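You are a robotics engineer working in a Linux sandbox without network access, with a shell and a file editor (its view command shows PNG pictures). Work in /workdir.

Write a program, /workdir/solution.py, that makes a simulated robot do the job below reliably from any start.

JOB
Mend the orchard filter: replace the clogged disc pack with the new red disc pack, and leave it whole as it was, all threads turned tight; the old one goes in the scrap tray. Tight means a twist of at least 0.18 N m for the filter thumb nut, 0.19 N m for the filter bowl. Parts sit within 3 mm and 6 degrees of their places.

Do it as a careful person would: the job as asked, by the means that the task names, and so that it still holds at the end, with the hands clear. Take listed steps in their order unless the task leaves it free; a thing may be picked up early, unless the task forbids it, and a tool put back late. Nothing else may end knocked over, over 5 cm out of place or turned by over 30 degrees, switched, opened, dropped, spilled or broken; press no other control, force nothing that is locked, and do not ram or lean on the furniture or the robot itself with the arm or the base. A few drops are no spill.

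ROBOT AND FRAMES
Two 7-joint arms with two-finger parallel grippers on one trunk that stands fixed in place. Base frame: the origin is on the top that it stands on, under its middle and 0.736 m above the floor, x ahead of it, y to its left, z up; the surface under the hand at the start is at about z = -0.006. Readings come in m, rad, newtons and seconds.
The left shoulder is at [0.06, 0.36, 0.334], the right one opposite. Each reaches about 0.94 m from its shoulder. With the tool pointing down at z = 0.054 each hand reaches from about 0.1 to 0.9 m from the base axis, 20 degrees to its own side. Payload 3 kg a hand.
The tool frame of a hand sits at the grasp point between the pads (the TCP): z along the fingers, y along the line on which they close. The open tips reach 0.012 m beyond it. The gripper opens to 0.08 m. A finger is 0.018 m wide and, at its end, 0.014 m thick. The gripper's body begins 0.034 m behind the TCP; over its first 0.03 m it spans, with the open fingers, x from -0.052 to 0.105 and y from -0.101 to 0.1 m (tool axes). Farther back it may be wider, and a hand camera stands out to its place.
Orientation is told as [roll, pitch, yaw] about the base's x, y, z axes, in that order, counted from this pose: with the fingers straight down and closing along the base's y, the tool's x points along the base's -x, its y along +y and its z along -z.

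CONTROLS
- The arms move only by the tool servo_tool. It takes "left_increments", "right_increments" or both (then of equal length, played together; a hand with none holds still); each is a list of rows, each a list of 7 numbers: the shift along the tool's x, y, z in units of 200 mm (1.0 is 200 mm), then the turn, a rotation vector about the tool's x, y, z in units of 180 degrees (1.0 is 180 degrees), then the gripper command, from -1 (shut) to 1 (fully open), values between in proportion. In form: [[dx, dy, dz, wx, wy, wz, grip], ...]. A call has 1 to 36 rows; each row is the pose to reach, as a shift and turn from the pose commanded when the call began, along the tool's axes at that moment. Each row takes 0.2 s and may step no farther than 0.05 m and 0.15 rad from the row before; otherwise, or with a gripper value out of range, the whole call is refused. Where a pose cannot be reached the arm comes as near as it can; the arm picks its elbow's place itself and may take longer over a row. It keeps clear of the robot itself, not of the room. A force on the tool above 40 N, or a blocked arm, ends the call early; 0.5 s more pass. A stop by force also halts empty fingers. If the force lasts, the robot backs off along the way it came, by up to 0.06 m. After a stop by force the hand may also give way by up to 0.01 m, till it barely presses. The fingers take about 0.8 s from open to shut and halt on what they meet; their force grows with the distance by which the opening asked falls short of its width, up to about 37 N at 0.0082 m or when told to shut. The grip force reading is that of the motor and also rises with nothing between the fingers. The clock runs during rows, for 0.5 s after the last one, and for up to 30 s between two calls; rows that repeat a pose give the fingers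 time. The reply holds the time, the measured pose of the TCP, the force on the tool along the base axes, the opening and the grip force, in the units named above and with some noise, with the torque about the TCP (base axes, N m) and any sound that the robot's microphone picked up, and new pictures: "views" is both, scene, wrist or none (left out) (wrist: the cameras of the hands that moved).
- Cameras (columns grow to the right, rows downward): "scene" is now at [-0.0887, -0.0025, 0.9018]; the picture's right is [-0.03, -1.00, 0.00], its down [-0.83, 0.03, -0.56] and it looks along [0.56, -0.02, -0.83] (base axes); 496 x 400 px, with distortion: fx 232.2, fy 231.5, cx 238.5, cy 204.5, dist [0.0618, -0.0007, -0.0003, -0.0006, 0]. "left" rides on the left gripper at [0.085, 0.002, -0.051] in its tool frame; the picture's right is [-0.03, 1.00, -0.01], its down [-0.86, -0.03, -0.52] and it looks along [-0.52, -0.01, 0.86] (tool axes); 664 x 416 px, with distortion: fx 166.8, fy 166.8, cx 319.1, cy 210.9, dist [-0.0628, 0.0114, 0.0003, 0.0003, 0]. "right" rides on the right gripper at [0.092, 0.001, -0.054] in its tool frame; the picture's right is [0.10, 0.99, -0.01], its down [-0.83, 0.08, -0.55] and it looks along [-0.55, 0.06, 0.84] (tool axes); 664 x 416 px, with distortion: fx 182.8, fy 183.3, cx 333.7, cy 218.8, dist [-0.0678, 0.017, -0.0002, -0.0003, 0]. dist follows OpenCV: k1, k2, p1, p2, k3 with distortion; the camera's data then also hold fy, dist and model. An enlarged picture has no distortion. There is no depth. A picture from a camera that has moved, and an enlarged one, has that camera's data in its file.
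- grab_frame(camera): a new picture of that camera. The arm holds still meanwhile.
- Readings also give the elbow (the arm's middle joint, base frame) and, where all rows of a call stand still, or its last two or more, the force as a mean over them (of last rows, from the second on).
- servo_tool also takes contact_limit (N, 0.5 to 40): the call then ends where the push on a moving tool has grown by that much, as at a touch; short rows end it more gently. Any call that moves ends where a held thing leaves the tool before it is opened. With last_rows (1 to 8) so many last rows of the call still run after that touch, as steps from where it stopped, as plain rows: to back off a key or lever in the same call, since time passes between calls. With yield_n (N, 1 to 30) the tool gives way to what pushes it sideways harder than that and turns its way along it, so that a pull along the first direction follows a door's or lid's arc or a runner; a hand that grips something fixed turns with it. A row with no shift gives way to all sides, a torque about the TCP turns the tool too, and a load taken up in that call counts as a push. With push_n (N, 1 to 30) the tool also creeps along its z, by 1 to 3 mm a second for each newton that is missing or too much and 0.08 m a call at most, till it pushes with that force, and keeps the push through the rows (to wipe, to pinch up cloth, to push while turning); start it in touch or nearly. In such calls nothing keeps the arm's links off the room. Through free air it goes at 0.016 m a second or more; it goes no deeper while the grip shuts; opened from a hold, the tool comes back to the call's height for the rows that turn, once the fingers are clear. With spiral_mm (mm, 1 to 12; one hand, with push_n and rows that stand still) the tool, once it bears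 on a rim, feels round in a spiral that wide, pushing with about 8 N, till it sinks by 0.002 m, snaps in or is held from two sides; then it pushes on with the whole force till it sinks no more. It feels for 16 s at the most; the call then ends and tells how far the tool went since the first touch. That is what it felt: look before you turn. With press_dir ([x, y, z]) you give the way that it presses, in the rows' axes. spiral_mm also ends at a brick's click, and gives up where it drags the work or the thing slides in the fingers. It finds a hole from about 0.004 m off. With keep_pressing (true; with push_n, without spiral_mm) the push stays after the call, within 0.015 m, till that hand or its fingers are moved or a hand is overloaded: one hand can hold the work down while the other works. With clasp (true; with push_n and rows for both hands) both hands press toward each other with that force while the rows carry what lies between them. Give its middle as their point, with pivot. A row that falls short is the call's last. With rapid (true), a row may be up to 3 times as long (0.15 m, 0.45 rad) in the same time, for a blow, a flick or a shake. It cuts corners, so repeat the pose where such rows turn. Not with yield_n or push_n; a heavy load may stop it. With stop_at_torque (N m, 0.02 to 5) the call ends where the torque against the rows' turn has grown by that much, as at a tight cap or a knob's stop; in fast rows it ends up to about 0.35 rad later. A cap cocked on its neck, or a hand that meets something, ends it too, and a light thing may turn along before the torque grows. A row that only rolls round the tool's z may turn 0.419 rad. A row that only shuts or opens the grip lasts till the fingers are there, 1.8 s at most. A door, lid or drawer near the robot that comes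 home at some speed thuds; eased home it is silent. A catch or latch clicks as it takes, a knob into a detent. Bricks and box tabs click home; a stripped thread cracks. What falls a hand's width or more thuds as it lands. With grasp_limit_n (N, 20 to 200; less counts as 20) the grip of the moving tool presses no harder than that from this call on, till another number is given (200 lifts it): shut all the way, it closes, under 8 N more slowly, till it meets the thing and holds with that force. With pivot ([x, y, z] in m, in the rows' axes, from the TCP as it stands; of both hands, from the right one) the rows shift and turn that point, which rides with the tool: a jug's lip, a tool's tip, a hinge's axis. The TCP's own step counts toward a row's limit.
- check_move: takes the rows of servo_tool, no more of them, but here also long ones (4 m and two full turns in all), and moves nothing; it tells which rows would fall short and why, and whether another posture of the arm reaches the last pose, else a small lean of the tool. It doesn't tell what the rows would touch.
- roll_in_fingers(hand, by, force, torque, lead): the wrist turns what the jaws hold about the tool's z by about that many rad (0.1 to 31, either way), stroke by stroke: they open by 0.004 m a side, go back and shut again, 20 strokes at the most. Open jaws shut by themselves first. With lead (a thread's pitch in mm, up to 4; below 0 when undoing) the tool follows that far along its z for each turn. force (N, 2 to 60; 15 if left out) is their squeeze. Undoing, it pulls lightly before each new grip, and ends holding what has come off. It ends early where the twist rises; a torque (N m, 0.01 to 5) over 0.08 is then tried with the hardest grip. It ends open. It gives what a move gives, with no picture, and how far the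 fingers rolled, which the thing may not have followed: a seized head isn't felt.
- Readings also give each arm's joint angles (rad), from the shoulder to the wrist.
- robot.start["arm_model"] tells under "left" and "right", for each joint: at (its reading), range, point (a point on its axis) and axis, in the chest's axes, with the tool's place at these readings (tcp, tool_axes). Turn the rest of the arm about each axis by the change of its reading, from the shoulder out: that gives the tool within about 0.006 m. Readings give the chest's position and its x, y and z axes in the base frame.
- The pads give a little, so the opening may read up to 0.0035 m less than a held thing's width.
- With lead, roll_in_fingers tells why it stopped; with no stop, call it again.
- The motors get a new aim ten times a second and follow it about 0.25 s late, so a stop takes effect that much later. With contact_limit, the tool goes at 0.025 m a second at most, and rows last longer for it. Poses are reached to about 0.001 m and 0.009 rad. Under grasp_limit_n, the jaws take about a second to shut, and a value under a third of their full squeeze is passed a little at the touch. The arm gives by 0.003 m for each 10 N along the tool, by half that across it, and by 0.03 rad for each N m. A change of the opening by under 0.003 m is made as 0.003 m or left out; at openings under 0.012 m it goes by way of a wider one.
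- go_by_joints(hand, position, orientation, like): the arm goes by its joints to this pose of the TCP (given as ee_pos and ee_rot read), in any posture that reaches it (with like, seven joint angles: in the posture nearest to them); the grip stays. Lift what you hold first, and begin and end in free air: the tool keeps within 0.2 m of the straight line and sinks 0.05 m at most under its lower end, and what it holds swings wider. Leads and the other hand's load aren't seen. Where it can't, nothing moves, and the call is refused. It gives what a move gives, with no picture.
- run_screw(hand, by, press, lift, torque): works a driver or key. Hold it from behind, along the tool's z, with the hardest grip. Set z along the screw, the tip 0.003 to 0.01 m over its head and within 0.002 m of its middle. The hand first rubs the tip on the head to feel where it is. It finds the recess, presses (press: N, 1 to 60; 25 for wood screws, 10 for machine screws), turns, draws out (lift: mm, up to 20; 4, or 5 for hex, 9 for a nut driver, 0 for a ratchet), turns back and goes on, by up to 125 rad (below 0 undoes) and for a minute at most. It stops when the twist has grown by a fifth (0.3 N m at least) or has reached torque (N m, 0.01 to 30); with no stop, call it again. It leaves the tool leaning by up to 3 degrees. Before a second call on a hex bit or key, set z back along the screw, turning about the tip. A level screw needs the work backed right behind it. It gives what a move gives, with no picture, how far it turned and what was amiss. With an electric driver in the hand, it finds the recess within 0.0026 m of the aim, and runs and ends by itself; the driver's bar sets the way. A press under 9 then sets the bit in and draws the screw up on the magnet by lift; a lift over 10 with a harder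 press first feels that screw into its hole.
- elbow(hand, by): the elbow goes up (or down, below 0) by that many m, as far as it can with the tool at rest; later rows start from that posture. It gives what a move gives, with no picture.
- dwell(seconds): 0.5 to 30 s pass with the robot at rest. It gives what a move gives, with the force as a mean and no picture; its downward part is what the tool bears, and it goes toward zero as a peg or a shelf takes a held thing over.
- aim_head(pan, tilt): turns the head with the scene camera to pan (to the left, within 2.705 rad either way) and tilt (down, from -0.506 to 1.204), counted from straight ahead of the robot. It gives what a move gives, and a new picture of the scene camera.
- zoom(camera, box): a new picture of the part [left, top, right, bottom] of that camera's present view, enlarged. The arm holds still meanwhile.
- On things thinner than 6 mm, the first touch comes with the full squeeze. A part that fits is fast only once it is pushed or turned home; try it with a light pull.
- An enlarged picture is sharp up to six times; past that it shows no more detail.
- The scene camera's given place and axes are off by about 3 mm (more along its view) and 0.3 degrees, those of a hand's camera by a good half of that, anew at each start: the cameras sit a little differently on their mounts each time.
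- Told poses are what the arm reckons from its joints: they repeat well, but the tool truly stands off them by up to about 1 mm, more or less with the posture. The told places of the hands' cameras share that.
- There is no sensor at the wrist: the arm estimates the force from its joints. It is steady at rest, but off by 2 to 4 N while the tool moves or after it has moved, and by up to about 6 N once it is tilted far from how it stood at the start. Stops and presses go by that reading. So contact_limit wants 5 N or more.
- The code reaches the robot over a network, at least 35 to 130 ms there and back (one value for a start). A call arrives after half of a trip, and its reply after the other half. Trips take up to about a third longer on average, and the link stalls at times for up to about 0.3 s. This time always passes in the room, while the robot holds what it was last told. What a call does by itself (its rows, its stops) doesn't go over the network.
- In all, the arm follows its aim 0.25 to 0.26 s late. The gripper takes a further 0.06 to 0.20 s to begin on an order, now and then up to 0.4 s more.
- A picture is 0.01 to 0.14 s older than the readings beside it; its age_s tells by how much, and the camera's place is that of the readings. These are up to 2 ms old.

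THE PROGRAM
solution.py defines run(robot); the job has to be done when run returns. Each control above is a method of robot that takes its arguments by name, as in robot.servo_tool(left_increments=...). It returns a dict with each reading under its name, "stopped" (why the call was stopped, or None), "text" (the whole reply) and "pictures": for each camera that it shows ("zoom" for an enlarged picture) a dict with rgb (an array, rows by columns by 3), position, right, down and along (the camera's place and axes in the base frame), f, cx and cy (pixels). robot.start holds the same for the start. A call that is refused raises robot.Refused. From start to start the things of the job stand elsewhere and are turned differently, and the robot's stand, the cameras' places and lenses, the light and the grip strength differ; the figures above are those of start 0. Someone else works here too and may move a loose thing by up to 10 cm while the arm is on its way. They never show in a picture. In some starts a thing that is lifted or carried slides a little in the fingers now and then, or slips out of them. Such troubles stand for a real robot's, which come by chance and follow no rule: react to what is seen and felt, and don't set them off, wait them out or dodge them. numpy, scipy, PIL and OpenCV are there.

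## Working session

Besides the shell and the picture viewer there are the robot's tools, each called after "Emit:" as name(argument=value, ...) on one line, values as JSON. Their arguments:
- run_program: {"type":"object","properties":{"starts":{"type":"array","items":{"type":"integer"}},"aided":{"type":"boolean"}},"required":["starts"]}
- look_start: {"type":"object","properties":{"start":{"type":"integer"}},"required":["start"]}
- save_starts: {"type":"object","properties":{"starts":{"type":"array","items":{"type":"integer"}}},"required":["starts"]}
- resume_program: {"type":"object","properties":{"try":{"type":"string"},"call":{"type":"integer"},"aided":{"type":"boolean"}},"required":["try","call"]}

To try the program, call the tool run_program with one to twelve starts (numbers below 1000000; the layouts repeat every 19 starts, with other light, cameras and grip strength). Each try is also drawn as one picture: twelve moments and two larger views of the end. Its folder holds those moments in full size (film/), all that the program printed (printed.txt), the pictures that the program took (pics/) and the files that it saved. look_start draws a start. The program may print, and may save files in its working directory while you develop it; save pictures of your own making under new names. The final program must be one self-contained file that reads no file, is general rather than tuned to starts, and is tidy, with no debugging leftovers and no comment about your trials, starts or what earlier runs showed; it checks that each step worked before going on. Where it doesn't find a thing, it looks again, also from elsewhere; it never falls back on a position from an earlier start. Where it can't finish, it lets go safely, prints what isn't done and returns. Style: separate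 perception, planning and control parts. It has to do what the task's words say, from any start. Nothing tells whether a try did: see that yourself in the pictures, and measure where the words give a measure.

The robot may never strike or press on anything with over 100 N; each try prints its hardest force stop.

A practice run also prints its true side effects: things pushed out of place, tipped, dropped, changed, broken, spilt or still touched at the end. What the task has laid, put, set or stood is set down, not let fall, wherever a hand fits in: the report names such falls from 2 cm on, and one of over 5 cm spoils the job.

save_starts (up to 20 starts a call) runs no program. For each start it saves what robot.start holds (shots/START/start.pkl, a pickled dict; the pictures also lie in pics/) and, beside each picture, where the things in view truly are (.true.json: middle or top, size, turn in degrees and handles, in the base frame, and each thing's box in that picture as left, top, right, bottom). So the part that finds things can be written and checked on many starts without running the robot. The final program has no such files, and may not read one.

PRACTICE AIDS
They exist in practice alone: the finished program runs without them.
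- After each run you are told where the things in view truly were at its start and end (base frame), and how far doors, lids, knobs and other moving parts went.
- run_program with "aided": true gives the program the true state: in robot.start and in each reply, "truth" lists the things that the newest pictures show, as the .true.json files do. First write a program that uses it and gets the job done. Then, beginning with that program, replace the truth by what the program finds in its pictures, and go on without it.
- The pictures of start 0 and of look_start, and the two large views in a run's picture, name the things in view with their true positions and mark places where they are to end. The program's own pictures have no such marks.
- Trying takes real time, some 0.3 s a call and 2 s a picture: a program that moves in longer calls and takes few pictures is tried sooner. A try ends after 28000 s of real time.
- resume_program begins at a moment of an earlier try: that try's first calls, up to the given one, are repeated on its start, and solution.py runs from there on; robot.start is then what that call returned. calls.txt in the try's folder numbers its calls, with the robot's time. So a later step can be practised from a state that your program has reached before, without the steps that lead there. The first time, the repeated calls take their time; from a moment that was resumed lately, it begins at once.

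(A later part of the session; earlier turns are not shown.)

```bash
cd /workdir && ls && wc -l src/*.py dev/*.py && cat dev/hooks.py && cat dev/build.sh dev/summ.sh dev/ed.py
```

```text
dev
my
pics
runs
shots
solution.py
src
start0
  167 src/10_head.py
   89 src/20_things.py
  153 src/30_picture.py
  163 src/35_find.py
  255 src/50_plan.py
  160 src/70_control.py
  420 src/80_job.py
   94 dev/base.py
    8 dev/ed.py
   95 dev/hooks.py
   29 dev/lib.py
   13 dev/mont.py
    2 dev/show.py
   20 dev/t1.py
   24 dev/t2.py
   18 dev/t3.py
   23 dev/t4.py
   10 dev/t5.py
   11 dev/util.py
   22 dev/x_idle.py
   12 dev/x_spiral.py
   21 dev/x_torque.py
 1809 total


# ---------------- dev hooks ----------------
import pickle, time, traceback, os
np.set_printoptions(precision=1,suppress=True,linewidth=220)
_LOG=open('dev.log','w'); _N=[0]; _TR={}; _CL=[0.0]; _SUP=[]
def log(*a): print(f'[{_N[0]} {_CL[0]:.0f}]',*a,file=_LOG,flush=True)
class _Proxy:
    def __init__(s,r): s.r=r; s.start=r.start; s.Refused=r.Refused
    def __getattr__(s,n):
        f=getattr(s.r,n)
        def g(**k):
            r=f(**k); _N[0]+=1; _CL[0]=r.get('clock',_CL[0])
            if r.get('pictures'):
                _TR.clear(); t=r.get('truth') or []
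                for o in (t['things'] if isinstance(t,dict) else t): _TR[o['name']]=o
            ex=[l for l in r['text'].split('\n') if not l.startswith(('left_','right_','chest','head pan','clock','left joints','right joints','stops so far','truth')) and 'times; it has' not in l]
            if n=='check_move':
                if 'fall short' in r['text']: log('   check:',r['text'][28:150])
            elif n=='elbow': log('    elbow',np.array(r['right_joint angles']),r['stopped'])
            elif n not in('zoom','grab_frame') and (ex or r['stopped']):
                log('   ',n,'|'.join(ex)[:200].replace('the force on the tool changed by as much as was asked; the commanded pose now lies on the row\'s line, as far along as the tool got','TOUCH'),'z %.1f'%(1000*r['right_ee_pos'][2]),'F',np.array(r['right_wrist_force']),'Tz',r['right_torque'][2],'w',r['right_grip_width'])
            return r
        return g
_NAME={'collar':'filter collar','thumb nut':'filter thumb nut','bowl':'filter bowl'}
def _true(part):
    o=_TR.get(_NAME.get(part.name,part.name))
    if o is None: return None,None
    return np.array(o['centre']),o['tilt']
def _err(part,pose):
    c,t=_true(part)
    if c is None or pose is None: return ''
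    return f'ERR {1000*(pose@((part.top-part.foot)/2*UP)-c)} lean {pose.lean/DEGREE:.1f}/{t}'
_search=search
def search(*a,**k):
    f=_search(*a,**k); _SUP.append(round(f.support,2)); return f
def _enc(x):
    if isinstance(x,Picture): return ('pic',dict(rgb=x.rgb.astype(np.uint8),position=x.pose.p,right=x.pose.R[:,0],down=x.pose.R[:,1],along=x.pose.R[:,2],f=x.focal[0],cx=x.centre[0],cy=x.centre[1]))
    if isinstance(x,Thing): return ('thing',x.name)
    if isinstance(x,Pose): return ('pose',(x.p,x.R))
    if isinstance(x,(tuple,list)): return ('list',[_enc(y) for y in x])
    return ('raw',x)
def _wrap_find(name):
    f=globals()[name]
    def g(*a):
        _SUP.clear(); t=time.process_time(); r=f(*a); t=time.process_time()-t
        pickle.dump((name,[_enc(x) for x in a],_enc(r),dict(_TR)),open(f'f{_N[0]:03d}_{name}.pkl','wb'))
        part=next((x for x in a if isinstance(x,Thing)),None); info=''
        if r is None: info='NONE'
        elif name=='find_held': info=f'hold {1000*r.p} tilt {tilt_in(r)/DEGREE:.1f} (was {1000*a[3].p} {tilt_in(a[3])/DEGREE:.1f}) '+_err(part,a[2]@r)
        elif name=='find_pads': info=1000*r.p
        elif name=='read_packs': info=[p.name for p in r]
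        elif name=='find_spindle': info=f'off {1000*(r.p-a[1])}'+(f" ERR {1000*(r.p-_TR['filter head']['centre'])[:2]}" if 'filter head' in _TR else '')
        elif isinstance(part,Part): info=f'off {1000*(r.p-getattr(a[2],"p",a[2]))} lean {r.lean/DEGREE:.1f} '+_err(part,r)
        else: info=1000*r.p
        log('  ',name,part.name if part else '',_SUP,info,f'{t:.1f}s'); return r
    globals()[name]=g
for _n in [n for n in list(globals()) if n.startswith('find_') or n=='read_packs']: _wrap_find(_n)
def _dump(j):
    b=j.bench
    pickle.dump(dict(places={t.name:(p.p,p.R) for t,p in b.places.items()},stack=[t.name for t in b.stack],clutter=b.clutter.astype(np.float16),on_table=b.on_table,load=j.load and j.load.name,hold=j.hold and (j.hold.p,j.hold.R),aim=(j.arm.aim.p,j.arm.aim.R),opening=j.arm.opening,mount=(j.eyes.mount.p,j.eyes.mount.R),scene_error=j.eyes.scene_error,scene=j.overview and _enc(j.overview.picture),explained=j.overview and j.overview.explained),open(f'b{_N[0]:03d}.pkl','wb'))
_mt=Arm.mean_twist
def _mt2(s,a):
    r=_mt(s,a); log('    mean twist %.3f gf %.0f'%(r,s.reading('gripper_force'))); return r
Arm.mean_twist=_mt2
_ov=Overview.__init__
def _ov2(s,p,t):
    pickle.dump(('overview',[_enc(p),_enc(t)],_enc(None),dict(_TR)),open(f'f{_N[0]:03d}_overview.pkl','wb')); _ov(s,p,t)
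Overview.__init__=_ov2
def _wrap(cls,name):
    f=getattr(cls,name)
    def g(s,*a,**k):
        if name in ('park','put_on','pick_up','discard'): _dump(s)
        if name!='approach': log(name,*[x.name for x in a if isinstance(x,Thing)])
        try: r=f(s,*a,**k)
        except Trouble as e:
            if not hasattr(e,'seen'): e.seen=1; log('TROUBLE',e); _dump(s)
            raise
        if name=='approach': log('   at',np.round(1000*r.p),'yaw %.0f tilt %.0f'%(yaw_of(r)/DEGREE,tilt_of(r)/DEGREE),'gaps',np.round(1000*s.bench.gaps([r],np.zeros((0,3)),[SPINDLE,*s.bench.stack],MARGINS)[:,0]) if HEAD in s.bench.places else '','q',np.array(s.arm.reading('joint angles')))
        return r
    setattr(cls,name,g)
for _n in ('get_ready','survey','approach','remove','install','take_off','pick_up','park','discard','put_on','screw_on','unscrew','finish'): _wrap(Job,_n)
_run=run
def run(robot):
    try: _run(_Proxy(robot))
    except Exception: log(traceback.format_exc()); print('CRASH',traceback.format_exc()[-300:])
def _restore(robot,f):
    d=pickle.load(open(f,'rb')); T={t.name:t for t in list(globals().values()) if isinstance(t,Thing)}
    r=_Proxy(robot); st=dict(r.dwell(seconds=0.5)); st['pictures']={c:r.grab_frame(camera=c)['pictures'][c] for c in ('scene','right')}; r.start=st
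    j=Job(r); b=j.bench; b.places={T[k]:Pose(*v) for k,v in d['places'].items()}; b.stack=[T[k] for k in d['stack']]
    b.clutter=d['clutter'].astype(float); b.on_table=d['on_table']; j.load=T.get(d['load']); j.hold=d['hold'] and Pose(*d['hold'])
    j.arm.aim=Pose(*d['aim']); j.arm.opening=d['opening']; j.eyes.mount=Pose(*d['mount']); j.eyes.scene_error=d['scene_error']
    j.overview=Overview(Picture(d['scene'][1]),b.table)
    if 'explained' in d: j.overview.explained=d['explained']
    return j
cd /workdir; if [ "$1" = final ]; then cat src/*.py > solution.py; else cat src/*.py dev/hooks.py $1 > solution.py; fi; python3 -m py_compile solution.py && rm -rf __pycache__; wc -l solution.py
cd /workdir/runs; for d in $1_start*; do echo "== $d $(grep -h 'mean twist' $d/dev.log | awk '{if($7<3) b=$5; else printf "%.2f(gf %s) ", $5-b, $7}')"; grep -h -E "TROUBLE|NONE|heard|Traceback|Error|slid|force on the tool rose" $d/dev.log | cut -c1-170 | head -${2:-8}; done
def sub(p,a,b):
    import glob
    p=p if '/' in p else glob.glob(f'/workdir/src/*{p}*.py')[0]
    s=open(p).read(); assert s.count(a)==1,(p,s.count(a),a); open(p,'w').write(s.replace(a,b))
def between(p,a,b,new):
    import glob
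    p=p if '/' in p else glob.glob(f'/workdir/src/*{p}*.py')[0]
    s=open(p).read(); assert s.count(a)==1,(p,a); i=s.index(a); j=s.index(b,i+1); open(p,'w').write(s[:i]+new+s[j:])
```

```bash
cd /workdir && cat src/10_head.py src/20_things.py src/30_picture.py
```

```text
"""Mends the orchard filter: swaps the clogged disc pack for the red one and screws it shut again.

After some geometry and the makes of the things come perception, planning and control.
Lengths are in metres and angles in radians; places are in the base frame unless said otherwise.
"""
import itertools
import math
from contextlib import suppress
from dataclasses import dataclass
from functools import partial

import cv2
import numpy as np
from scipy import ndimage
from scipy.spatial.transform import Rotation

# ==================================================================================================
# Geometry
# ==================================================================================================

X, Y, UP = np.eye(3)
LEVEL = X + Y
DEGREE = math.pi / 180


def unit(vector):
    return vector / np.maximum(np.linalg.norm(vector, axis=-1, keepdims=True), 1e-12)


def turn(rotation_vector):
    return Rotation.from_rotvec(rotation_vector).as_matrix()


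def heading(angle):
    return np.array([math.cos(angle), math.sin(angle), 0.0])


def bearing(vector):
    return math.atan2(vector[1], vector[0])


def apart(a, b):
    """The level distance between places."""
    return np.linalg.norm((a - b)[..., :2], axis=-1)


def lattice(reach, step):
    """Shifts on a grid that fills the box of the given half sizes."""
    counts = np.round(np.asarray(reach) / step).astype(int)
    return np.array(list(itertools.product(*(range(-n, n + 1) for n in counts)))) * step


def around(centre, radius):
    return centre + radius * unit(lattice((1, 1, 1), 1))


def polygon(radius, sides):
    return radius * np.array([heading(2 * math.pi * k / sides) for k in range(sides)])


def rectangle(length, width):
    return np.array([[1, 1, 0], [-1, 1, 0], [-1, -1, 0], [1, -1, 0]]) * [length / 2, width / 2, 0]


def rounded(length, width, radius):
    centres = rectangle(length - 2 * radius, width - 2 * radius)
    return np.array([centre + radius * heading((2 * k + step) * math.pi / 4)
                     for k, centre in enumerate(centres) for step in range(3)])


def block(outline, low, high):
    """The lower and upper corners of an upright block."""
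    return np.array([outline + low * UP, outline + high * UP])


def box_skin(xs, ys, zs, spacing):
    """Points all over the faces of a box, given by its extent along each axis."""
    ticks = [np.linspace(a, b, math.ceil((b - a) / spacing) + 1) for a, b in (xs, ys, zs)]
    return np.array([point for point in itertools.product(*ticks)
                     if any(value in ends for value, ends in zip(point, (xs, ys, zs)))])


class Pose:
    """A rigid placement: position p and rotation R."""

    def __init__(self, p=(0.0, 0.0, 0.0), R=np.eye(3)):
        self.p = np.array(p, float)
        self.R = np.array(R, float)

    def __matmul__(self, other):
        if isinstance(other, Pose):
            return Pose(self.p + self.R @ other.p, self.R @ other.R)
        return np.asarray(other) @ self.R.T + self.p

    def inverse(self):
        return Pose(-self.R.T @ self.p, self.R.T)

    def shifted(self, shift):
        return Pose(self.p + shift, self.R)

    def at_height(self, z):
        return Pose([self.p[0], self.p[1], z], self.R)

    def step_to(self, other):
        """The shift and the rotation vector, in this pose's axes, that lead to the other."""
        step = self.inverse() @ other
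        return step.p, Rotation.from_matrix(step.R).as_rotvec()

    def is_near(self, other, distance, angle=math.inf):
        return bool(np.all(np.linalg.norm(self.step_to(other), axis=1) < (distance, angle)))

    @property
    def axis(self):
        return self.R[:, 2]

    @property
    def lean(self):
        """The angle between the z axis and the vertical, whichever end is up."""
        return math.acos(min(1.0, abs(self.R[2, 2])))


class Edges:
    """Samples along a solid's edges: point, direction, and the normals of the faces that meet.

    With a window (height and radius) they show only through that round opening on the z axis.
    """

    def __init__(self, lines, spacing, window=None):
        samples = []
        for start, end, first, second in lines:
            count = max(1, round(np.linalg.norm(end - start) / spacing))
            samples += [(start + (end - start) * (k + 0.5) / count, unit(end - start), first, second)
                        for k in range(count)]
        self.samples = np.array(samples)
        self.window = window

    def seen_from(self, eye):
        """The samples at which one face is turned to the eye and the other away."""
        points = self.samples[:, 0]
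        sight = eye - points
        first, second = (np.sum(sight * self.samples[:, k], axis=1) > 0 for k in (2, 3))
        shown = first != second
        if self.window:
            height, radius = self.window
            shown &= apart(points + sight * (height - points[:, 2:]) / sight[:, 2:], 0) < radius
        return self.samples[shown]


def solid(layers, spacing=0.002):
    """The edges of the solid that spans a rising series of level, counterclockwise polygons."""
    layers = np.asarray(layers)
    ahead = np.roll(layers, -1, axis=1)
    walls = unit(np.cross((ahead - layers)[:-1], np.diff(layers, axis=0)))
    lid = np.broadcast_to(UP, walls[:1].shape)
    faces = np.concatenate([-lid, walls, lid])
    rims = (layers, ahead, faces[:-1], faces[1:])
    ribs = (layers[:-1], layers[1:], walls, np.roll(walls, 1, axis=1))
    return Edges([line for group in (rims, ribs)
                  for line in zip(*(array.reshape(-1, 3) for array in group))], spacing)


def rim(corners, face, spacing=0.002, window=None):
    """A closed line on a face, which shows whenever that face is turned to the eye."""
    return Edges([(a, b, face, 0 * UP) for a, b in zip(corners, np.roll(corners, -1, axis=0))],
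                 spacing, window)


# ==================================================================================================
# The things
#
# A shape is a list of Edges, by which a thing is found; a bulk is a list of blocks, which the hand
# keeps clear of; a colour gives the ranges of the three measures of Picture.colours.
# ==================================================================================================

ANY = (-9, 9)


@dataclass(frozen=True, eq=False)
class Thing:
    name: str
    shape: list
    bulk: list
    colour: tuple


@dataclass(frozen=True, eq=False)
class Part(Thing):
    """A part of the filter. Its origin is the middle of the body that the fingers take."""
    width: float            # of that body
    sides: int              # of that body
    foot: float             # from the origin down to where it stands
    top: float              # from the origin up to its upper face
    grip: float             # from the origin up to the TCP that holds it
    pitch: float = 0.0      # of its thread
    thread: float = 0.0     # the length of its thread
    twist: float = 0.0      # N m, at which it is tight


def ring(name, colour, width, height, bore, sides, **handling):
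    half, outer, inner = height / 2, polygon(width / 2, sides), polygon(bore / 2, sides)
    body = block(outer, -half, half)
    shape = [solid(body), rim(outer + half * UP, UP, 0.004), rim(inner + half * UP, UP),
             rim(inner - half * UP, UP, window=(half, 0.45 * bore))]
    return Part(name, shape, [body], colour, width, sides, half, half, **handling)


def disc_pack(name, colour):
    return ring(name + " disc pack", colour, 0.042, 0.022, 0.0135, 32, grip=0.008)


BLACK = ((-0.3, 0.2), (-0.2, 0.35), (-9, 0.0))
RED = disc_pack("red", ((0.55, 9), (-0.45, 0.4), ANY))
YELLOW = disc_pack("yellow", ((-0.1, 0.3), (-9, -0.55), (-0.4, 9)))
BLUE = disc_pack("blue", ((-9, -0.2), (0.4, 9), ANY))
CLOGGED = disc_pack("clogged", ((0.05, 0.4), (-0.5, -0.1), (-9, 0.0)))
COLLAR = ring("collar", ((-0.1, 0.15), (-0.15, 0.1), (0.15, 9)), 0.042, 0.010, 0.012, 32, grip=0.009)
NUT = ring("thumb nut", BLACK, 0.030, 0.016, 0.0085, 10, grip=0.007,
           pitch=0.0015, thread=0.009, twist=0.18)

KNOB = solid([polygon(radius, 12) + z * UP for radius, z in
              ((0.0156, -0.009), (0.016, -0.0086), (0.016, 0.0086), (0.0156, 0.009))])
BOWL = Part("bowl", [KNOB, solid(block(polygon(0.0293, 24), -0.130, -0.112), 0.004)],
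            [block(polygon(0.030, 12), -0.130, -0.009), block(polygon(0.016, 12), -0.009, 0.009)],
            BLACK, width=0.032, sides=12, foot=0.130, top=0.009, grip=0.006,
            pitch=0.003, thread=0.009, twist=0.19)

# Heights over the foot of the filter head.
BOWL_SEAT, STACK_SEAT, SPINDLE_TIP = 0.056, 0.068, 0.1565

PLATE = block(rectangle(0.2, 0.13), 0, 0.012)
HEAD = Thing("filter", [solid(PLATE, 0.008)],
             [PLATE, block(rectangle(0.2, 0.04), 0, BOWL_SEAT), block(polygon(0.036, 12), 0, 0.066)],
             ((-0.4, 0.05), (-0.1, 0.4), (-9, -0.45)))
SPINDLE = Thing("spindle", [solid(block(polygon(0.006, 16), STACK_SEAT, 0.138), 0.003),
                            solid(block(polygon(0.004, 16), 0.146, SPINDLE_TIP - 0.001), 0.003),
                            rim(polygon(0.0032, 16) + SPINDLE_TIP * UP, UP)],
                [block(polygon(0.008, 8), 0, SPINDLE_TIP)], (ANY, ANY, ANY))
TRAY_FLOOR, TRAY_RIM = 0.004, 0.03
TRAY_BODY = np.array([rounded(0.135, 0.105, 0.007), rounded(0.14, 0.11, 0.009) + TRAY_RIM * UP])
TRAY_WALLS = [np.roll(block(rectangle(0.137, 0.107), 0, TRAY_RIM), k, axis=1)[:, :2] for k in range(4)]
TRAY = Thing("scrap tray", [solid(TRAY_BODY, 0.01), rim(TRAY_BODY[1], UP, 0.02)],
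             [block(rectangle(0.14, 0.11), 0, TRAY_FLOOR), *TRAY_WALLS],
             ((-0.12, 0.1), (-0.15, 0.08), (-0.35, 9)))
BOARD_BODY = block(rectangle(0.14, 0.12), 0, 0.008)
BOARD = Thing("spares board", [solid(BOARD_BODY, 0.008)],
              [BOARD_BODY, block(polygon(0.008, 8), 0, 0.018)], ((0.12, 0.6), (-0.6, -0.18), (-9, 0.0)))

# The clearest edges of the open finger pads, in the tool's frame.
PADS = [Edges([(np.multiply(a, [1, side, 1]), np.multiply(b, [1, side, 1]), X, 0 * X)
               for side in (-1, 1)
               for a, b in (((0.009, 0.04925, -0.004), (0.009, 0.04925, 0.008)),
                            ((0.009, 0.040, 0.00956), (0.009, 0.048, 0.00956)),
                            ((-0.009, 0.0407, -0.0052), (-0.009, 0.0467, -0.0052)),
                            ((-0.009, 0.0401, -0.005), (-0.009, 0.0401, -0.001)))], 0.001)]


# ==================================================================================================
# Perception
# ==================================================================================================


class Camera:
    """A camera's place and lens."""

    def __init__(self, data):
        axes = np.column_stack([data["right"], data["down"], data["along"]])
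        self.pose = Pose(data["position"], Rotation.from_matrix(axes).as_matrix())
        self.focal = np.array([data["f"], data.get("fy", data["f"])])
        self.centre = np.array([data["cx"], data["cy"]])
        self.radial = data["dist"][:2] if "dist" in data else (0.0, 0.0)
        self.size = np.array(data["rgb"].shape[1::-1])

    def project(self, points):
        local = (np.asarray(points) - self.pose.p) @ self.pose.R
        flat = local[..., :2] / np.maximum(local[..., 2:], 1e-3)
        if any(self.radial):
            r2 = np.sum(flat ** 2, axis=-1, keepdims=True)
            flat = flat * (1 + r2 * (self.radial[0] + r2 * self.radial[1]))
        return self.centre + self.focal * flat

    def contains(self, pixels):
        return np.all((pixels >= 1) & (pixels <= self.size - 2), axis=-1)

    def pixels_per_metre(self, point):
        return self.focal[0] / max((point - self.pose.p) @ self.pose.axis, 0.02)

    def box_round(self, points):
        """The box to enlarge so that the points fill the picture, at most six times."""
        pixels = self.project(points).reshape(-1, 2)
        low, high = pixels.min(axis=0), pixels.max(axis=0)
        half = self.size / 2 * np.clip(np.max((high - low) / self.size), 1 / 6, 1)
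        middle = np.clip((low + high) / 2, half, self.size - half)
        return [int(round(v)) for v in (*(middle - half), *(middle + half))]


def sample(image, pixels):
    """The image's values at a two-dimensional array of pixel places."""
    return cv2.remap(image, pixels.astype(np.float32), None, cv2.INTER_LINEAR,
                     borderMode=cv2.BORDER_REPLICATE)


class Picture(Camera):
    """An enlarged picture, with the means to find edges and colours in it."""

    def __init__(self, data):
        super().__init__(data)
        self.rgb = data["rgb"].astype(np.float32)
        self.smooth = cv2.GaussianBlur(self.rgb, (0, 0), 1.0)
        self._directions = {}

    def colours(self, points):
        """At each point the logarithms of red and of blue over green, and of the brightness."""
        red, green, blue = np.moveaxis(sample(self.smooth, self.project(points)), -1, 0) + 5
        usual = np.median(self.smooth.mean(axis=2)) + 5
        return np.log(np.stack([red / green, blue / green, (red + green + blue) / 3 / usual], axis=-1))

    def likeness(self, thing, points):
        """For a two-dimensional array of points, how much each has the thing's colour (0 to 1)."""
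        colours = self.colours(points)
        excess = (colours - np.clip(colours, *np.transpose(thing.colour))) / (0.1, 0.1, 0.2)
        return self.contains(self.project(points)) / (1 + np.sum(excess ** 2, axis=-1))

    def directions(self, sigma):
        """Per pixel the doubled angle of the edge there, as a vector that fades for weak edges."""
        if sigma not in self._directions:
            gy, gx = np.gradient(cv2.GaussianBlur(np.log(self.rgb + 25), (0, 0), sigma), axis=(0, 1))
            xx, yy, xy = (np.sum(a * b, axis=2) for a, b in ((gx, gx), (gy, gy), (gx, gy)))
            total = xx + yy + (0.05 / math.hypot(sigma, 1)) ** 2
            self._directions[sigma] = np.dstack([(xx - yy) / total, 2 * xy / total])
        return self._directions[sigma]

    def outline(self, shape, pose):
        """The shape's outline: its points in the base frame and their normals in the picture."""
        eye = pose.inverse() @ self.pose.p
        samples = np.concatenate([edges.seen_from(eye) for edges in shape])
        points, ahead = pose @ samples[:, 0], pose @ (samples[:, 0] + 1e-4 * samples[:, 1])
        along = unit(self.project(ahead) - self.project(points))
        return points, np.column_stack([-along[:, 1], along[:, 0]])

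    def agreement(self, shape, pose, shifts, step):
        """For each shift of the pose, how well the outline follows edges, from -1 to 1."""
        points, normals = self.outline(shape, pose)
        blur = max(1.0, 0.4 * step * self.pixels_per_metre(pose.p + shifts.mean(axis=0)))
        doubled = np.column_stack([normals[:, 0] ** 2 - normals[:, 1] ** 2, 2 * normals.prod(axis=1)])
        pixels = self.project(points + shifts[:, None])
        match = np.sum(sample(self.directions(round(blur)), pixels) * doubled, axis=2)
        return np.mean(match * self.contains(pixels), axis=1)

    def nearest_edges(self, pixels, normals, reach):
        """Along each normal: the distance to the clearest edge nearby, and its weight (0 to 1)."""
        steps, spacing = np.linspace(-reach - 1, reach + 1, 2 * round(2 * reach) + 5, retstep=True)
        line = pixels[:, None] + steps[:, None] * normals[:, None]
        aside = np.column_stack([normals[:, 1], -normals[:, 0]])[:, None]
        profile = np.mean([sample(self.smooth, line + k * aside) for k in (-2, 0, 2)], axis=0)
        slope = np.linalg.norm(np.gradient(profile, spacing, axis=1), axis=2)
        level = ndimage.maximum_filter1d(profile.mean(axis=2), 13, axis=1) + 25
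        peak = slope >= ndimage.maximum_filter1d(slope, 3, axis=1)
        clarity = peak * slope / (slope + 0.05 * level)
        best = 1 + np.argmax((clarity * np.exp(-0.5 * (steps / reach) ** 2))[:, 1:-1], axis=1)
        rows = np.arange(len(pixels))
        before, at, after = (slope[rows, best + k] for k in (-1, 0, 1))
        fine = np.clip(0.5 * (before - after) / np.minimum(before - 2 * at + after, -1e-6), -1, 1)
        weight = np.clip((clarity[rows, best] - 0.15) / 0.35, 0, 1) * self.contains(pixels)
        return steps[best] + fine * spacing, weight


@dataclass
class Fit:
    pose: Pose
    support: float      # the share of the outline that lies on edges


def refine(picture, shape, pose, slack, reach):
    """Pulls the shape's outline onto the edges within reach of it.

    slack tells how far the pose may plausibly be off: three shifts and three turns in its own axes.
    """
    start, support = pose, 0.0
    stiffness = np.diag(1 / np.maximum(slack, 1e-6) ** 2)
    for shrink in (1, 1, 0.7, 0.7, 0.5, 0.35, 0.25, 0.2, 0.15, 0.15):
        points, normals = picture.outline(shape, pose)
        pixels, scale = picture.project(points), picture.pixels_per_metre(pose.p)
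        span = max(2.0, max(0.0003, shrink * reach) * scale)
        gap, weight = picture.nearest_edges(pixels, normals, span)
        support = np.mean(weight * np.exp(-0.5 * (gap / max(0.8, 0.00025 * scale)) ** 2))
        motions = [*pose.R.T, *(np.cross(axis, points - pose.p) for axis in pose.R.T)]
        slopes = np.column_stack([np.sum((picture.project(points + 1e-5 * motion) - pixels) * normals,
                                         axis=1) / 1e-5 for motion in motions])
        weight = weight / (1 + (2 * gap / span) ** 2) ** 2 / (0.5 * span) ** 2
        change = np.linalg.solve(stiffness + slopes.T @ (slopes * weight[:, None]),
                                 slopes.T @ (weight * gap) + stiffness @ np.hstack(pose.step_to(start)))
        pose = pose @ Pose(change[:3], turn(change[3:]))
    return Fit(pose, float(support))


def search(picture, shape, poses, shifts, step, slack, keep=4):
    """The best fit of the shape among the given poses, each tried at all shifts."""
    ranked = []
    for pose in poses:
        scores = picture.agreement(shape, pose, shifts, step)
        for _ in range(math.ceil(keep / len(poses))):
            best = np.argmax(scores)
            ranked.append((scores[best], pose.shifted(shifts[best])))
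            scores[np.linalg.norm(shifts - shifts[best], axis=1) < 2.5 * step] = -np.inf
    ranked.sort(key=lambda entry: -entry[0])
    fits = [refine(picture, shape, pose, slack, 1.5 * step) for _, pose in ranked[:keep]]
    return max(fits, key=lambda fit: fit.support)
```

```bash
cd /workdir && cat src/35_find.py
```

```text
CELL = 0.005
GRID = np.dstack(np.meshgrid(np.arange(0, 0.95, CELL), np.arange(-0.7, 0.5, CELL), 0, indexing="ij"))
TABLE_AREA = rectangle(0.83, 1.02) + [0.465, -0.09, 0]
TALLEST = 0.28      # of the things on the table that are no part of the job


def cells_of(points):
    """The rows and the columns of the grid under the points."""
    cells = np.rint((points[..., :2] - GRID[0, 0, :2]) / CELL).astype(int)
    return tuple(np.moveaxis(np.clip(cells, 0, np.array(GRID.shape[:2]) - 1), -1, 0))


def filled(size, corners):
    """A mask of the convex hull of the corners, which are given as column and row."""
    hull = cv2.convexHull(np.rint(corners).astype(np.int32).reshape(-1, 2))
    return cv2.fillConvexPoly(np.zeros(size, np.uint8), hull, 1) > 0


def depth_in(mask):
    """For each cell of the grid, how far it lies inside the mask."""
    return ndimage.distance_transform_edt(mask) * CELL


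class Overview:
    """What one picture of the whole table tells."""

    def __init__(self, picture, table):
        self.picture = picture
        self.ground = GRID + table * UP
        self.explained = self._bare_pixels()
        self.bare = self._on_grid(self.explained)
        self.on_table = depth_in(filled(self.bare.shape, np.argwhere(self.bare)[:, ::-1])) > 0.015

    def _bare_pixels(self):
        """The wide, even patches that have the hue which prevails in front of the robot."""
        tone = np.log(self.picture.smooth + 5)
        hue = tone - tone.mean(axis=2, keepdims=True)
        slope = np.linalg.norm(np.gradient(tone, axis=(0, 1)), axis=(0, 3))
        front = filled(slope.shape, self.picture.project(rectangle(0.3, 0.8) + 0.45 * X))
        off = np.linalg.norm(hue - np.median(hue[front & (slope < 0.03)], axis=0), axis=2)
        even = ndimage.binary_opening(((slope < 0.04) & (off < 0.05)) | ((slope < 0.1) & (off < 0.035)))
        labels, count = ndimage.label(even)
        patches = np.arange(1, count + 1)
        good = ((ndimage.sum(even, labels, patches) > 150)
                & (np.array(ndimage.median(off, labels, patches)) < 0.033))
        return ndimage.binary_dilation(np.isin(labels, patches[good]))

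    def _on_grid(self, mask, height=0.0):
        pixels = self.picture.project(self.ground + height * UP)
        return (sample(mask.astype(np.float32), pixels) > 0.5) & self.picture.contains(pixels)

    def _unexplained(self):
        return self.on_table & ~self._on_grid(self.explained)

    def explain(self, thing, pose):
        """Marks the pixels that a known thing accounts for."""
        for corners in thing.bulk:
            widened = around(pose @ corners.reshape(-1, 1, 3), 0.012)
            self.explained |= filled(self.explained.shape, self.picture.project(widened))

    def find_flat(self, thing):
        """The pose of a wide, four-cornered thing that stands on the table, or None."""
        top = thing.bulk[0][1]
        alike = ndimage.uniform_filter(self.picture.likeness(thing, self.ground + top.mean(axis=0)), 19)
        places = self.ground[(depth_in(self._unexplained()) > 0.65 * top[:, 1].max()) & (alike > 0.45)]
        if not len(places):
            return None
        poses = [Pose(R=turn(angle * UP)) for angle in np.arange(0, 180, 5) * DEGREE]
        fit = search(self.picture, thing.shape, poses, places, CELL, (0.01, 0.01, 0, 0, 0, 0.1), keep=2)
        return fit.pose if fit.support > 0.4 else None

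    def spots_like(self, part, count=3):
        """The likeliest places of a loose part, going by its colour and size."""
        raised = self.ground + part.foot * UP
        alike = self.picture.likeness(part, raised) * ~self._on_grid(self._bare_pixels(), part.foot)
        near, wide = (ndimage.gaussian_filter(alike, k * part.width / CELL) for k in (0.22, 0.7))
        score = (near - wide) * (depth_in(depth_in(self._unexplained()) < 0.04) > 0.045) * self.on_table
        spots = []
        while len(spots) < count and score.max() > 0.2:
            spots.append(raised[np.unravel_index(np.argmax(score), score.shape)])
            score[apart(raised, spots[-1]) < 0.04] = 0
        return spots

    def clutter(self):
        """For each cell, the greatest height that an unknown thing there can have."""
        explained = ndimage.binary_closing(self.explained, iterations=3) | self.explained
        heights = np.zeros(self.bare.shape)
        for height in np.arange(0, TALLEST, CELL):
            heights[~self._on_grid(explained, height)] = height + CELL
        return heights * (self.on_table & ~self._on_grid(explained))


def spins(part, pose):
    """The pose in as many turns about its axis as the part's flats call for."""
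    count = 4 if part.sides < 20 else 1
    return [pose @ Pose(R=turn(2 * math.pi * k / count / part.sides * UP)) for k in range(count)]


def has_colour(picture, part, pose):
    face = polygon(0.35 * part.width, 16) + part.top * np.sign(pose.axis @ (picture.pose.p - pose.p)) * UP
    return picture.likeness(part, pose @ face[None]).mean() > 0.15


def find_upright(picture, part, guess, reach):
    """The pose of a part that stands upright within reach of the guess, or None."""
    step = reach / 6
    shape = [KNOB] if part is BOWL else part.shape[:2]
    fit = search(picture, shape, spins(part, Pose(guess)), lattice([reach] * 3, step), step,
                 (0.01, 0.01, 0.01, 0, 0, 0.3), keep=6)
    return fit.pose if fit.support > 0.5 and has_colour(picture, part, fit.pose) else None


def find_loose(picture, part, guess):
    """The pose of a part that stands, leans or lies near the guess, or None."""
    leans = [(0, 0), *((lean, way) for lean in (15, 30) for way in range(0, 360, 45)),
             *((90, way) for way in range(0, 360, 20))]
    poses = [Pose(guess, turn(lean * DEGREE * heading(way * DEGREE))) for lean, way in leans]
    poses = [spun for pose in poses for spun in spins(part, pose)[::2]
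             if pose.axis @ (picture.pose.p - guess) > 0]
    fit = search(picture, part.shape, poses, lattice((0.021, 0.021, 0.012), 0.003) + 0.006 * UP, 0.003,
                 (0.01, 0.01, 0.01, 0.3, 0.3, 0.3), keep=10)
    if fit.pose.lean < 15 * DEGREE:
        level = Pose(fit.pose.p, turn(bearing(fit.pose.R[:, 0]) * UP))
        upright = refine(picture, part.shape, level, (0.01, 0.01, 0.01, 0, 0, 0.3), 0.002)
        fit = upright if upright.support > fit.support - 0.06 else fit
    return fit.pose if fit.support > 0.55 and has_colour(picture, part, fit.pose) else None


def find_held(picture, part, tool, hold):
    """The pose of a held part in the tool's frame, or None. It may have slid and turned since hold."""
    expected = Pose(hold.p * [1, 0, 1], hold.R)
    for reach, step, tilts in ((0.002, 0.001, [0]), (0.014, 0.001, range(-60, 61, 4))):
        poses = [tool @ Pose(expected.p, turn(tilt * DEGREE * Y) @ expected.R) for tilt in tilts]
        fit = search(picture, part.shape, poses, lattice((reach, 0, reach), step) @ tool.R.T, step,
                     (0.005, 0.0005, 0.005, 0.003, 0.1, 0.1), keep=6)
        if fit.support > 0.6:
            break
    return tool.inverse() @ fit.pose if fit.support > 0.45 else None


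def find_spindle(picture, guess):
    """The pose of the bare spindle near the guess, or None."""
    fit = search(picture, SPINDLE.shape, [guess], lattice((0.01, 0.01, 0), 0.0005), 0.0005,
                 (0.005, 0.005, 0, 0, 0, 0))
    return fit.pose if fit.support > 0.55 else None


def find_pads(picture, tool):
    """The pose at which the hand camera sees the open pads, in the tool's frame, or None."""
    fit = search(picture, PADS, [tool], lattice([0.005] * 3, 0.001), 0.001, [0.003] * 3 + [0.004] * 3)
    return tool.inverse() @ fit.pose if fit.support > 0.8 else None


def read_packs(picture, head):
    """The disc packs on the spindle, from the lowest up, by the colours of their near sides."""
    facing = bearing(picture.pose.p - head.p)
    side = np.array([heading(facing + angle) for angle in np.linspace(-0.6, 0.6, 9)]) * RED.width / 2
    points = head.p + side + (STACK_SEAT + RED.foot * np.array([1, 3, 5]))[:, None, None] * UP
    alike = {pack: picture.likeness(pack, points).mean(axis=1) for pack in (CLOGGED, YELLOW, BLUE)}
    return max(itertools.permutations(alike),
               key=lambda order: sum(alike[pack][level] for level, pack in enumerate(order)))
```

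```bash
cd /workdir && cat src/50_plan.py
```

```text
# ==================================================================================================
# Planning
#
# The fingers always close along a level line, so a yaw and a tilt tell how the tool is turned.
# The hand camera sits behind the fingers, as seen along the yaw. A positive tilt raises it and
# swings the palm ahead.
# ==================================================================================================

FINGERS_DOWN = np.diag([-1.0, 1.0, -1.0])
SHOULDER = np.array([0.06, -0.36, 0.334])
SIDE_TILT = 42 * DEGREE         # lets the spindle pass between the palm and the camera
OTHER_TILTS = np.array([0, 20, 42, 62]) * DEGREE
VIEW_TILT = 30 * DEGREE         # makes the hand camera look straight down
WRIST_RANGE = (-3.45, 1.9)      # of the last joint, short of its stops
FIRST_TURN = 1.5                # that a part is turned into its thread before it is let go
WIDE_OPEN = 0.08
PLAY = 0.016                    # by which the fingers open wider than a part
CLEARANCE = 0.03                # from everything while the hand travels
MARGINS = (0.005, 0.015, 0.03, 0.045)
YAWS = np.arange(0, 360, 15) * DEGREE
LOOKOUTS = np.array([(0.55, -0.3, 0), (0.6, -0.05, 0), (0.45, 0.15, 0), (0.35, -0.05, 0), (0.33, -0.3, 0)])

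HAND = np.vstack([box_skin(*extent, 0.025) for extent in (
    ((-0.022, 0.022), (-0.102, 0.102), (-0.10, -0.033)),
    ((-0.055, -0.02), (-0.04, 0.04), (-0.08, -0.042)),
    ((0.02, 0.118), (-0.025, 0.025), (-0.095, -0.046)),
    ((-0.048, 0.048), (-0.048, 0.048), (-0.27, -0.11)))])


def tool_pose(place, yaw, tilt):
    return Pose(place, turn(yaw * UP) @ turn(tilt * Y) @ FINGERS_DOWN)


def yaw_of(tool):
    """The tool's yaw, counted so that the wrist can turn from any yaw straight to any other."""
    middle = bearing(tool.p - SHOULDER) - np.mean(WRIST_RANGE)
    return middle + math.remainder(bearing(tool.R[:, 1]) - math.pi / 2 - middle, 2 * math.pi)


def tilt_of(tool):
    return math.atan2(tool.R[2, 0], -tool.R[2, 2])


def tilt_in(hold):
    """The tool's tilt at which a part that is held so stands upright."""
    return math.atan2(hold.axis[0], -hold.axis[2])


def glide(start, end, step=0.04):
    """Poses that lead from start to end, close enough together to be the rows of a move."""
    first, last = (np.array([*tool.p, yaw_of(tool), tilt_of(tool)]) for tool in (start, end))
    change = last - first
    count = math.ceil(max(np.linalg.norm(change[:3]) / step, np.linalg.norm(change[3:]) / 0.125, 0.1))
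    return [tool_pose(v[:3], *v[3:]) for v in np.linspace(first, last, count + 1)[1:]]


def sweep(start, end):
    """Poses that lead straight from start to end while turning the shorter way round."""
    shift, rotation = start.step_to(end)
    return [start @ Pose(share * shift, turn(share * rotation)) for share in np.linspace(0, 1, 41)[1:]]


def helix(start, axis, angle, pitch):
    """Poses that screw the tool down by the angle, about the vertical through a place."""
    return [Pose(axis - a * pitch / (2 * math.pi) * UP, turn(-a * UP)) @ start.shifted(-axis)
            for a in np.linspace(0, angle, math.ceil(angle / 0.125) + 1)[1:]]


def distinct(tools):
    """The tool poses, without those that are much like an earlier one."""
    given = []
    for tool in tools:
        if not any(tool.is_near(other, 0.02, 0.2) for other in given):
            given.append(tool)
            yield tool


def fingers(opening):
    """Points over both fingers, in the tool's frame."""
    finger = np.vstack([box_skin((-0.009, 0.009), (0, 0.014), (-0.008, 0.012), 0.02),
                        box_skin((-0.011, 0.011), (0.008, 0.027), (-0.033, -0.015), 0.025)])
    return np.vstack([(finger + opening / 2 * Y) * [1, side, 1] for side in (-1, 1)])


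def corners_of(thing, pose):
    return pose @ np.vstack([corners.reshape(-1, 3) for corners in thing.bulk])


def arm_at(tools):
    """For each tool pose roughly: points over the wrist and forearm, and how awkward it is (0 to 1)."""
    p, R = np.array([tool.p for tool in tools]), np.array([tool.R for tool in tools])
    along = R[:, :, 2]
    flange = p - 0.207 * along
    elbow = SHOULDER + 0.35 * (flange - SHOULDER) * [1, 1, 0] + 0.25 * UP
    hinge = unit(np.cross(along, elbow - flange))
    inward = np.cross(hinge, along)
    wrist = flange + 0.088 * inward
    forearm = unit(elbow - wrist)
    centres = np.stack([wrist + 0.06 * hinge, wrist - 0.06 * hinge, wrist + 0.1 * forearm + 0.04 * hinge,
                        wrist + 0.1 * forearm - 0.04 * hinge, wrist + 0.2 * forearm], axis=1)
    roll = np.arctan2(np.sum(R[:, :, 0] * hinge, axis=1), np.sum(R[:, :, 0] * inward, axis=1))
    roll = (roll - np.mean(WRIST_RANGE) + math.pi) % (2 * math.pi) - math.pi
    bend = np.arccos(-np.sum(forearm * along, axis=1))
    strains = [np.abs(roll) / 2.5, np.abs(np.linalg.norm(wrist - SHOULDER, axis=1) - 0.48) / 0.21,
               np.abs(bend - 1.3) / 1.1]
    return around(centres[:, :, None], 0.065).reshape(len(tools), -1, 3), np.max(strains, axis=0)


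class Bench:
    """Where everything stands, and what room that leaves the arm."""

    def __init__(self):
        self.places = {}        # the pose of each thing that is known and not on the spindle
        self.stack = [CLOGGED, YELLOW, BLUE, COLLAR, NUT, BOWL]
        self.clutter = np.zeros(GRID.shape[:2])
        self.on_table = np.zeros(GRID.shape[:2], bool)

    @property
    def table(self):
        return self.places[HEAD].p[2] if HEAD in self.places else 0.0

    def seat_height(self, part):
        """How high over the table the part stands in the filter: in the stack, or else on top of it."""
        below = itertools.takewhile(lambda other: other is not part, self.stack)
        return BOWL_SEAT if part is BOWL else STACK_SEAT + sum(other.foot + other.top for other in below)

    def seat(self, part):
        return Pose(self.places[HEAD].p + (self.seat_height(part) + part.foot) * UP)

    def tilt_for(self, part):
        """The tilt that the hand needs to hold the part at its seat."""
        over_tcp = SPINDLE_TIP - (self.seat_height(part) + part.foot + part.grip)
        return SIDE_TILT if over_tcp > 0.028 else 0.0

    def lift_for(self, part):
        """The lift from its seat that leaves the part well over the spindle and the nut."""
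        return max(0.05, SPINDLE_TIP + 0.015 - self.seat_height(part))

    def shift_filter(self, shift):
        self.places[HEAD] = self.places[HEAD].shifted(shift)

    def in_tray(self, pose):
        return bool(np.all(np.abs(self.places[TRAY].inverse() @ pose.p) < (0.058, 0.043, TRAY_RIM)))

    def everything(self):
        if HEAD not in self.places:
            return self.places
        return {**self.places, SPINDLE: self.places[HEAD], **{part: self.seat(part) for part in self.stack}}

    def relief(self, without=(), margin=0.0):
        """For each cell, the height of the highest thing within the margin."""
        heights = (self.table + self.clutter).astype(np.float32)
        for thing, pose in self.everything().items():
            for corners in [] if thing in without else thing.bulk:
                covered = filled(heights.shape, np.dstack(cells_of(pose @ corners)[::-1]))
                heights[covered] = np.maximum(heights[covered], (pose @ corners)[..., 2].max())
        width = 2 * round(margin / CELL) + 1
        return cv2.dilate(heights, cv2.getStructuringElement(cv2.MORPH_ELLIPSE, (width, width)))

    def gaps(self, tools, extra, without, margins):
        """For each margin and tool pose, the least height of the arm over what is under it."""
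        body = np.vstack([HAND, extra])
        points = np.concatenate([[tool @ body for tool in tools], arm_at(tools)[0]], axis=1)
        cells = cells_of(points)
        return np.array([np.min(points[..., 2] - self.relief(without, margin)[cells], axis=1)
                         for margin in margins])

    def ranked(self, tools, opening, without=(), costs=0.0):
        """Those of the tool poses that the arm has room for, the best first."""
        room = np.sum(self.gaps(tools, fingers(opening), without, MARGINS) > 0, axis=0)
        strain = arm_at(tools)[1]
        costs = costs + 2 * strain ** 3 + 6 * 0.4 ** room
        return [tools[k] for k in np.argsort(costs) if room[k] and strain[k] < 1]

    def routes(self, start, end, extra, keep_low):
        """Paths up from start, over everything between and down to end: a roomy and a tight one."""
        across = [start.at_height(end.p[2]), *glide(start.at_height(end.p[2]), end, 0.03)]
        roomy, tight = end.p[2] + CLEARANCE - self.gaps(across, extra, (), (CLEARANCE, MARGINS[0]))
        tight[3:-3] = roomy[3:-3]
        for needs in (roomy, tight):
            needs = ndimage.maximum_filter1d([start.p[2], *needs, end.p[2]], 3)[1:-1]
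            hump = np.minimum(np.maximum.accumulate(needs), np.maximum.accumulate(needs[::-1])[::-1])
            heights = hump if keep_low else np.full_like(hump, hump.max())
            stops = [start, *(tool.at_height(z) for tool, z in zip(across, heights)), end]
            yield [tool for a, b in itertools.pairwise(stops) for tool in glide(a, b)]
            keep_low = True

    def grips(self, part, pose, tilt):
        """Tool poses for taking the part, such that it stands upright at that tilt of the tool."""
        if pose.lean < 5 * DEGREE:
            pose, ways = Pose(pose.p), [(yaw, tilt) for yaw in YAWS]
        else:
            lean, way = math.acos(pose.axis[2]), bearing(pose.axis)
            ways = [(way, tilt + lean), (way + math.pi, tilt - lean)]
        place = pose @ (part.grip * UP)
        place[2] = max(place[2], self.table + 0.014 + 0.006 * math.sin(abs(tilt)))
        without = [part, SPINDLE, *self.stack] if apart(place, self.places[HEAD].p) < 0.01 else [part]
        return self.ranked([tool_pose(place, *way) for way in ways], part.width + PLAY, without)

    def views(self, place, height, extra):
        """Tool poses from which the hand camera looks down on the place."""
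        tools = [tool_pose(place + height * UP + 0.05 * heading(yaw), yaw, VIEW_TILT) for yaw in YAWS]
        lifts = np.maximum(0, 0.03 - self.gaps(tools, extra, (), [0.03])[0])
        return self.ranked([tool.shifted(lift * UP) for tool, lift in zip(tools, lifts)], WIDE_OPEN,
                           costs=10 * lifts)

    def fittings(self, part, hold):
        """Tool poses that hold the part at its seat in the filter."""
        foot = self.seat(part).p - part.foot * UP
        tools = [setting(part, hold, yaw, tilt_in(hold)).shifted(foot) for yaw in YAWS]
        if part.pitch:
            least = bearing(foot - SHOULDER) - WRIST_RANGE[1] + 1.5 * FIRST_TURN
            tools = [tool for tool in tools if yaw_of(tool) > least]
        return self.ranked(tools, part.width + PLAY, [SPINDLE, *self.stack])

    def parkings(self, part, hold):
        """Tool poses that stand the part on a free spot of the table, out of the way of the work."""
        free = depth_in(self.relief() < self.table + 0.001)
        edge = depth_in(self.on_table)
        costs = 3 * apart(GRID, self.places[HEAD].p) + 15 * np.maximum(0, 0.09 - edge)
        for thing, pose in self.places.items():
            if thing is not BOARD:
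                berth = 0.27 if BOWL in (part, thing) else 0.1
                costs += 20 * np.maximum(0, berth - apart(GRID, pose.p))
        girth = apart(corners_of(part, Pose()), 0).max()
        costs = np.where((free > girth + 0.022) & (edge > girth + 0.025), costs, np.inf)[::4, ::4].ravel()
        best = [k for k in np.argsort(costs)[:120] if np.isfinite(costs[k])]
        return self._settings(part, hold, GRID[::4, ::4].reshape(-1, 3)[best] + self.table * UP, costs[best])

    def scrappings(self, part, hold):
        """Tool poses that set the part down in the tray."""
        offsets = lattice((2, 1, 0), 1) * [0.014, 0.012, 0]
        return self._settings(part, hold, self.places[TRAY] @ (offsets + TRAY_FLOOR * UP),
                              40 * apart(offsets, 0))

    def _settings(self, part, hold, spots, costs):
        """Tool poses that set the part on the spots: flat if there is room, else on its rim."""
        tools = []
        for slant in (0,) if part is BOWL else (0, 8, 16, 24):
            tilts = {tilt_in(hold) + sign * slant * DEGREE for sign in (-1, 1)}
            ways = [setting(part, hold, yaw, tilt) for yaw in YAWS[::2] for tilt in tilts]
            tools += self.ranked([way.shifted(spot) for spot in spots for way in ways],
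                                 part.width + PLAY, costs=np.repeat(costs, len(ways)))
            if len(tools) > 100:
                break
        return tools


def setting(part, hold, yaw, tilt):
    """The tool pose that puts the held part over the origin, with its lowest point at height 0."""
    tool = tool_pose(np.zeros(3), yaw, tilt)
    foot = tool @ hold @ (-part.foot * UP)
    return tool.shifted(-np.array([*foot[:2], corners_of(part, tool @ hold)[:, 2].min()]))
```

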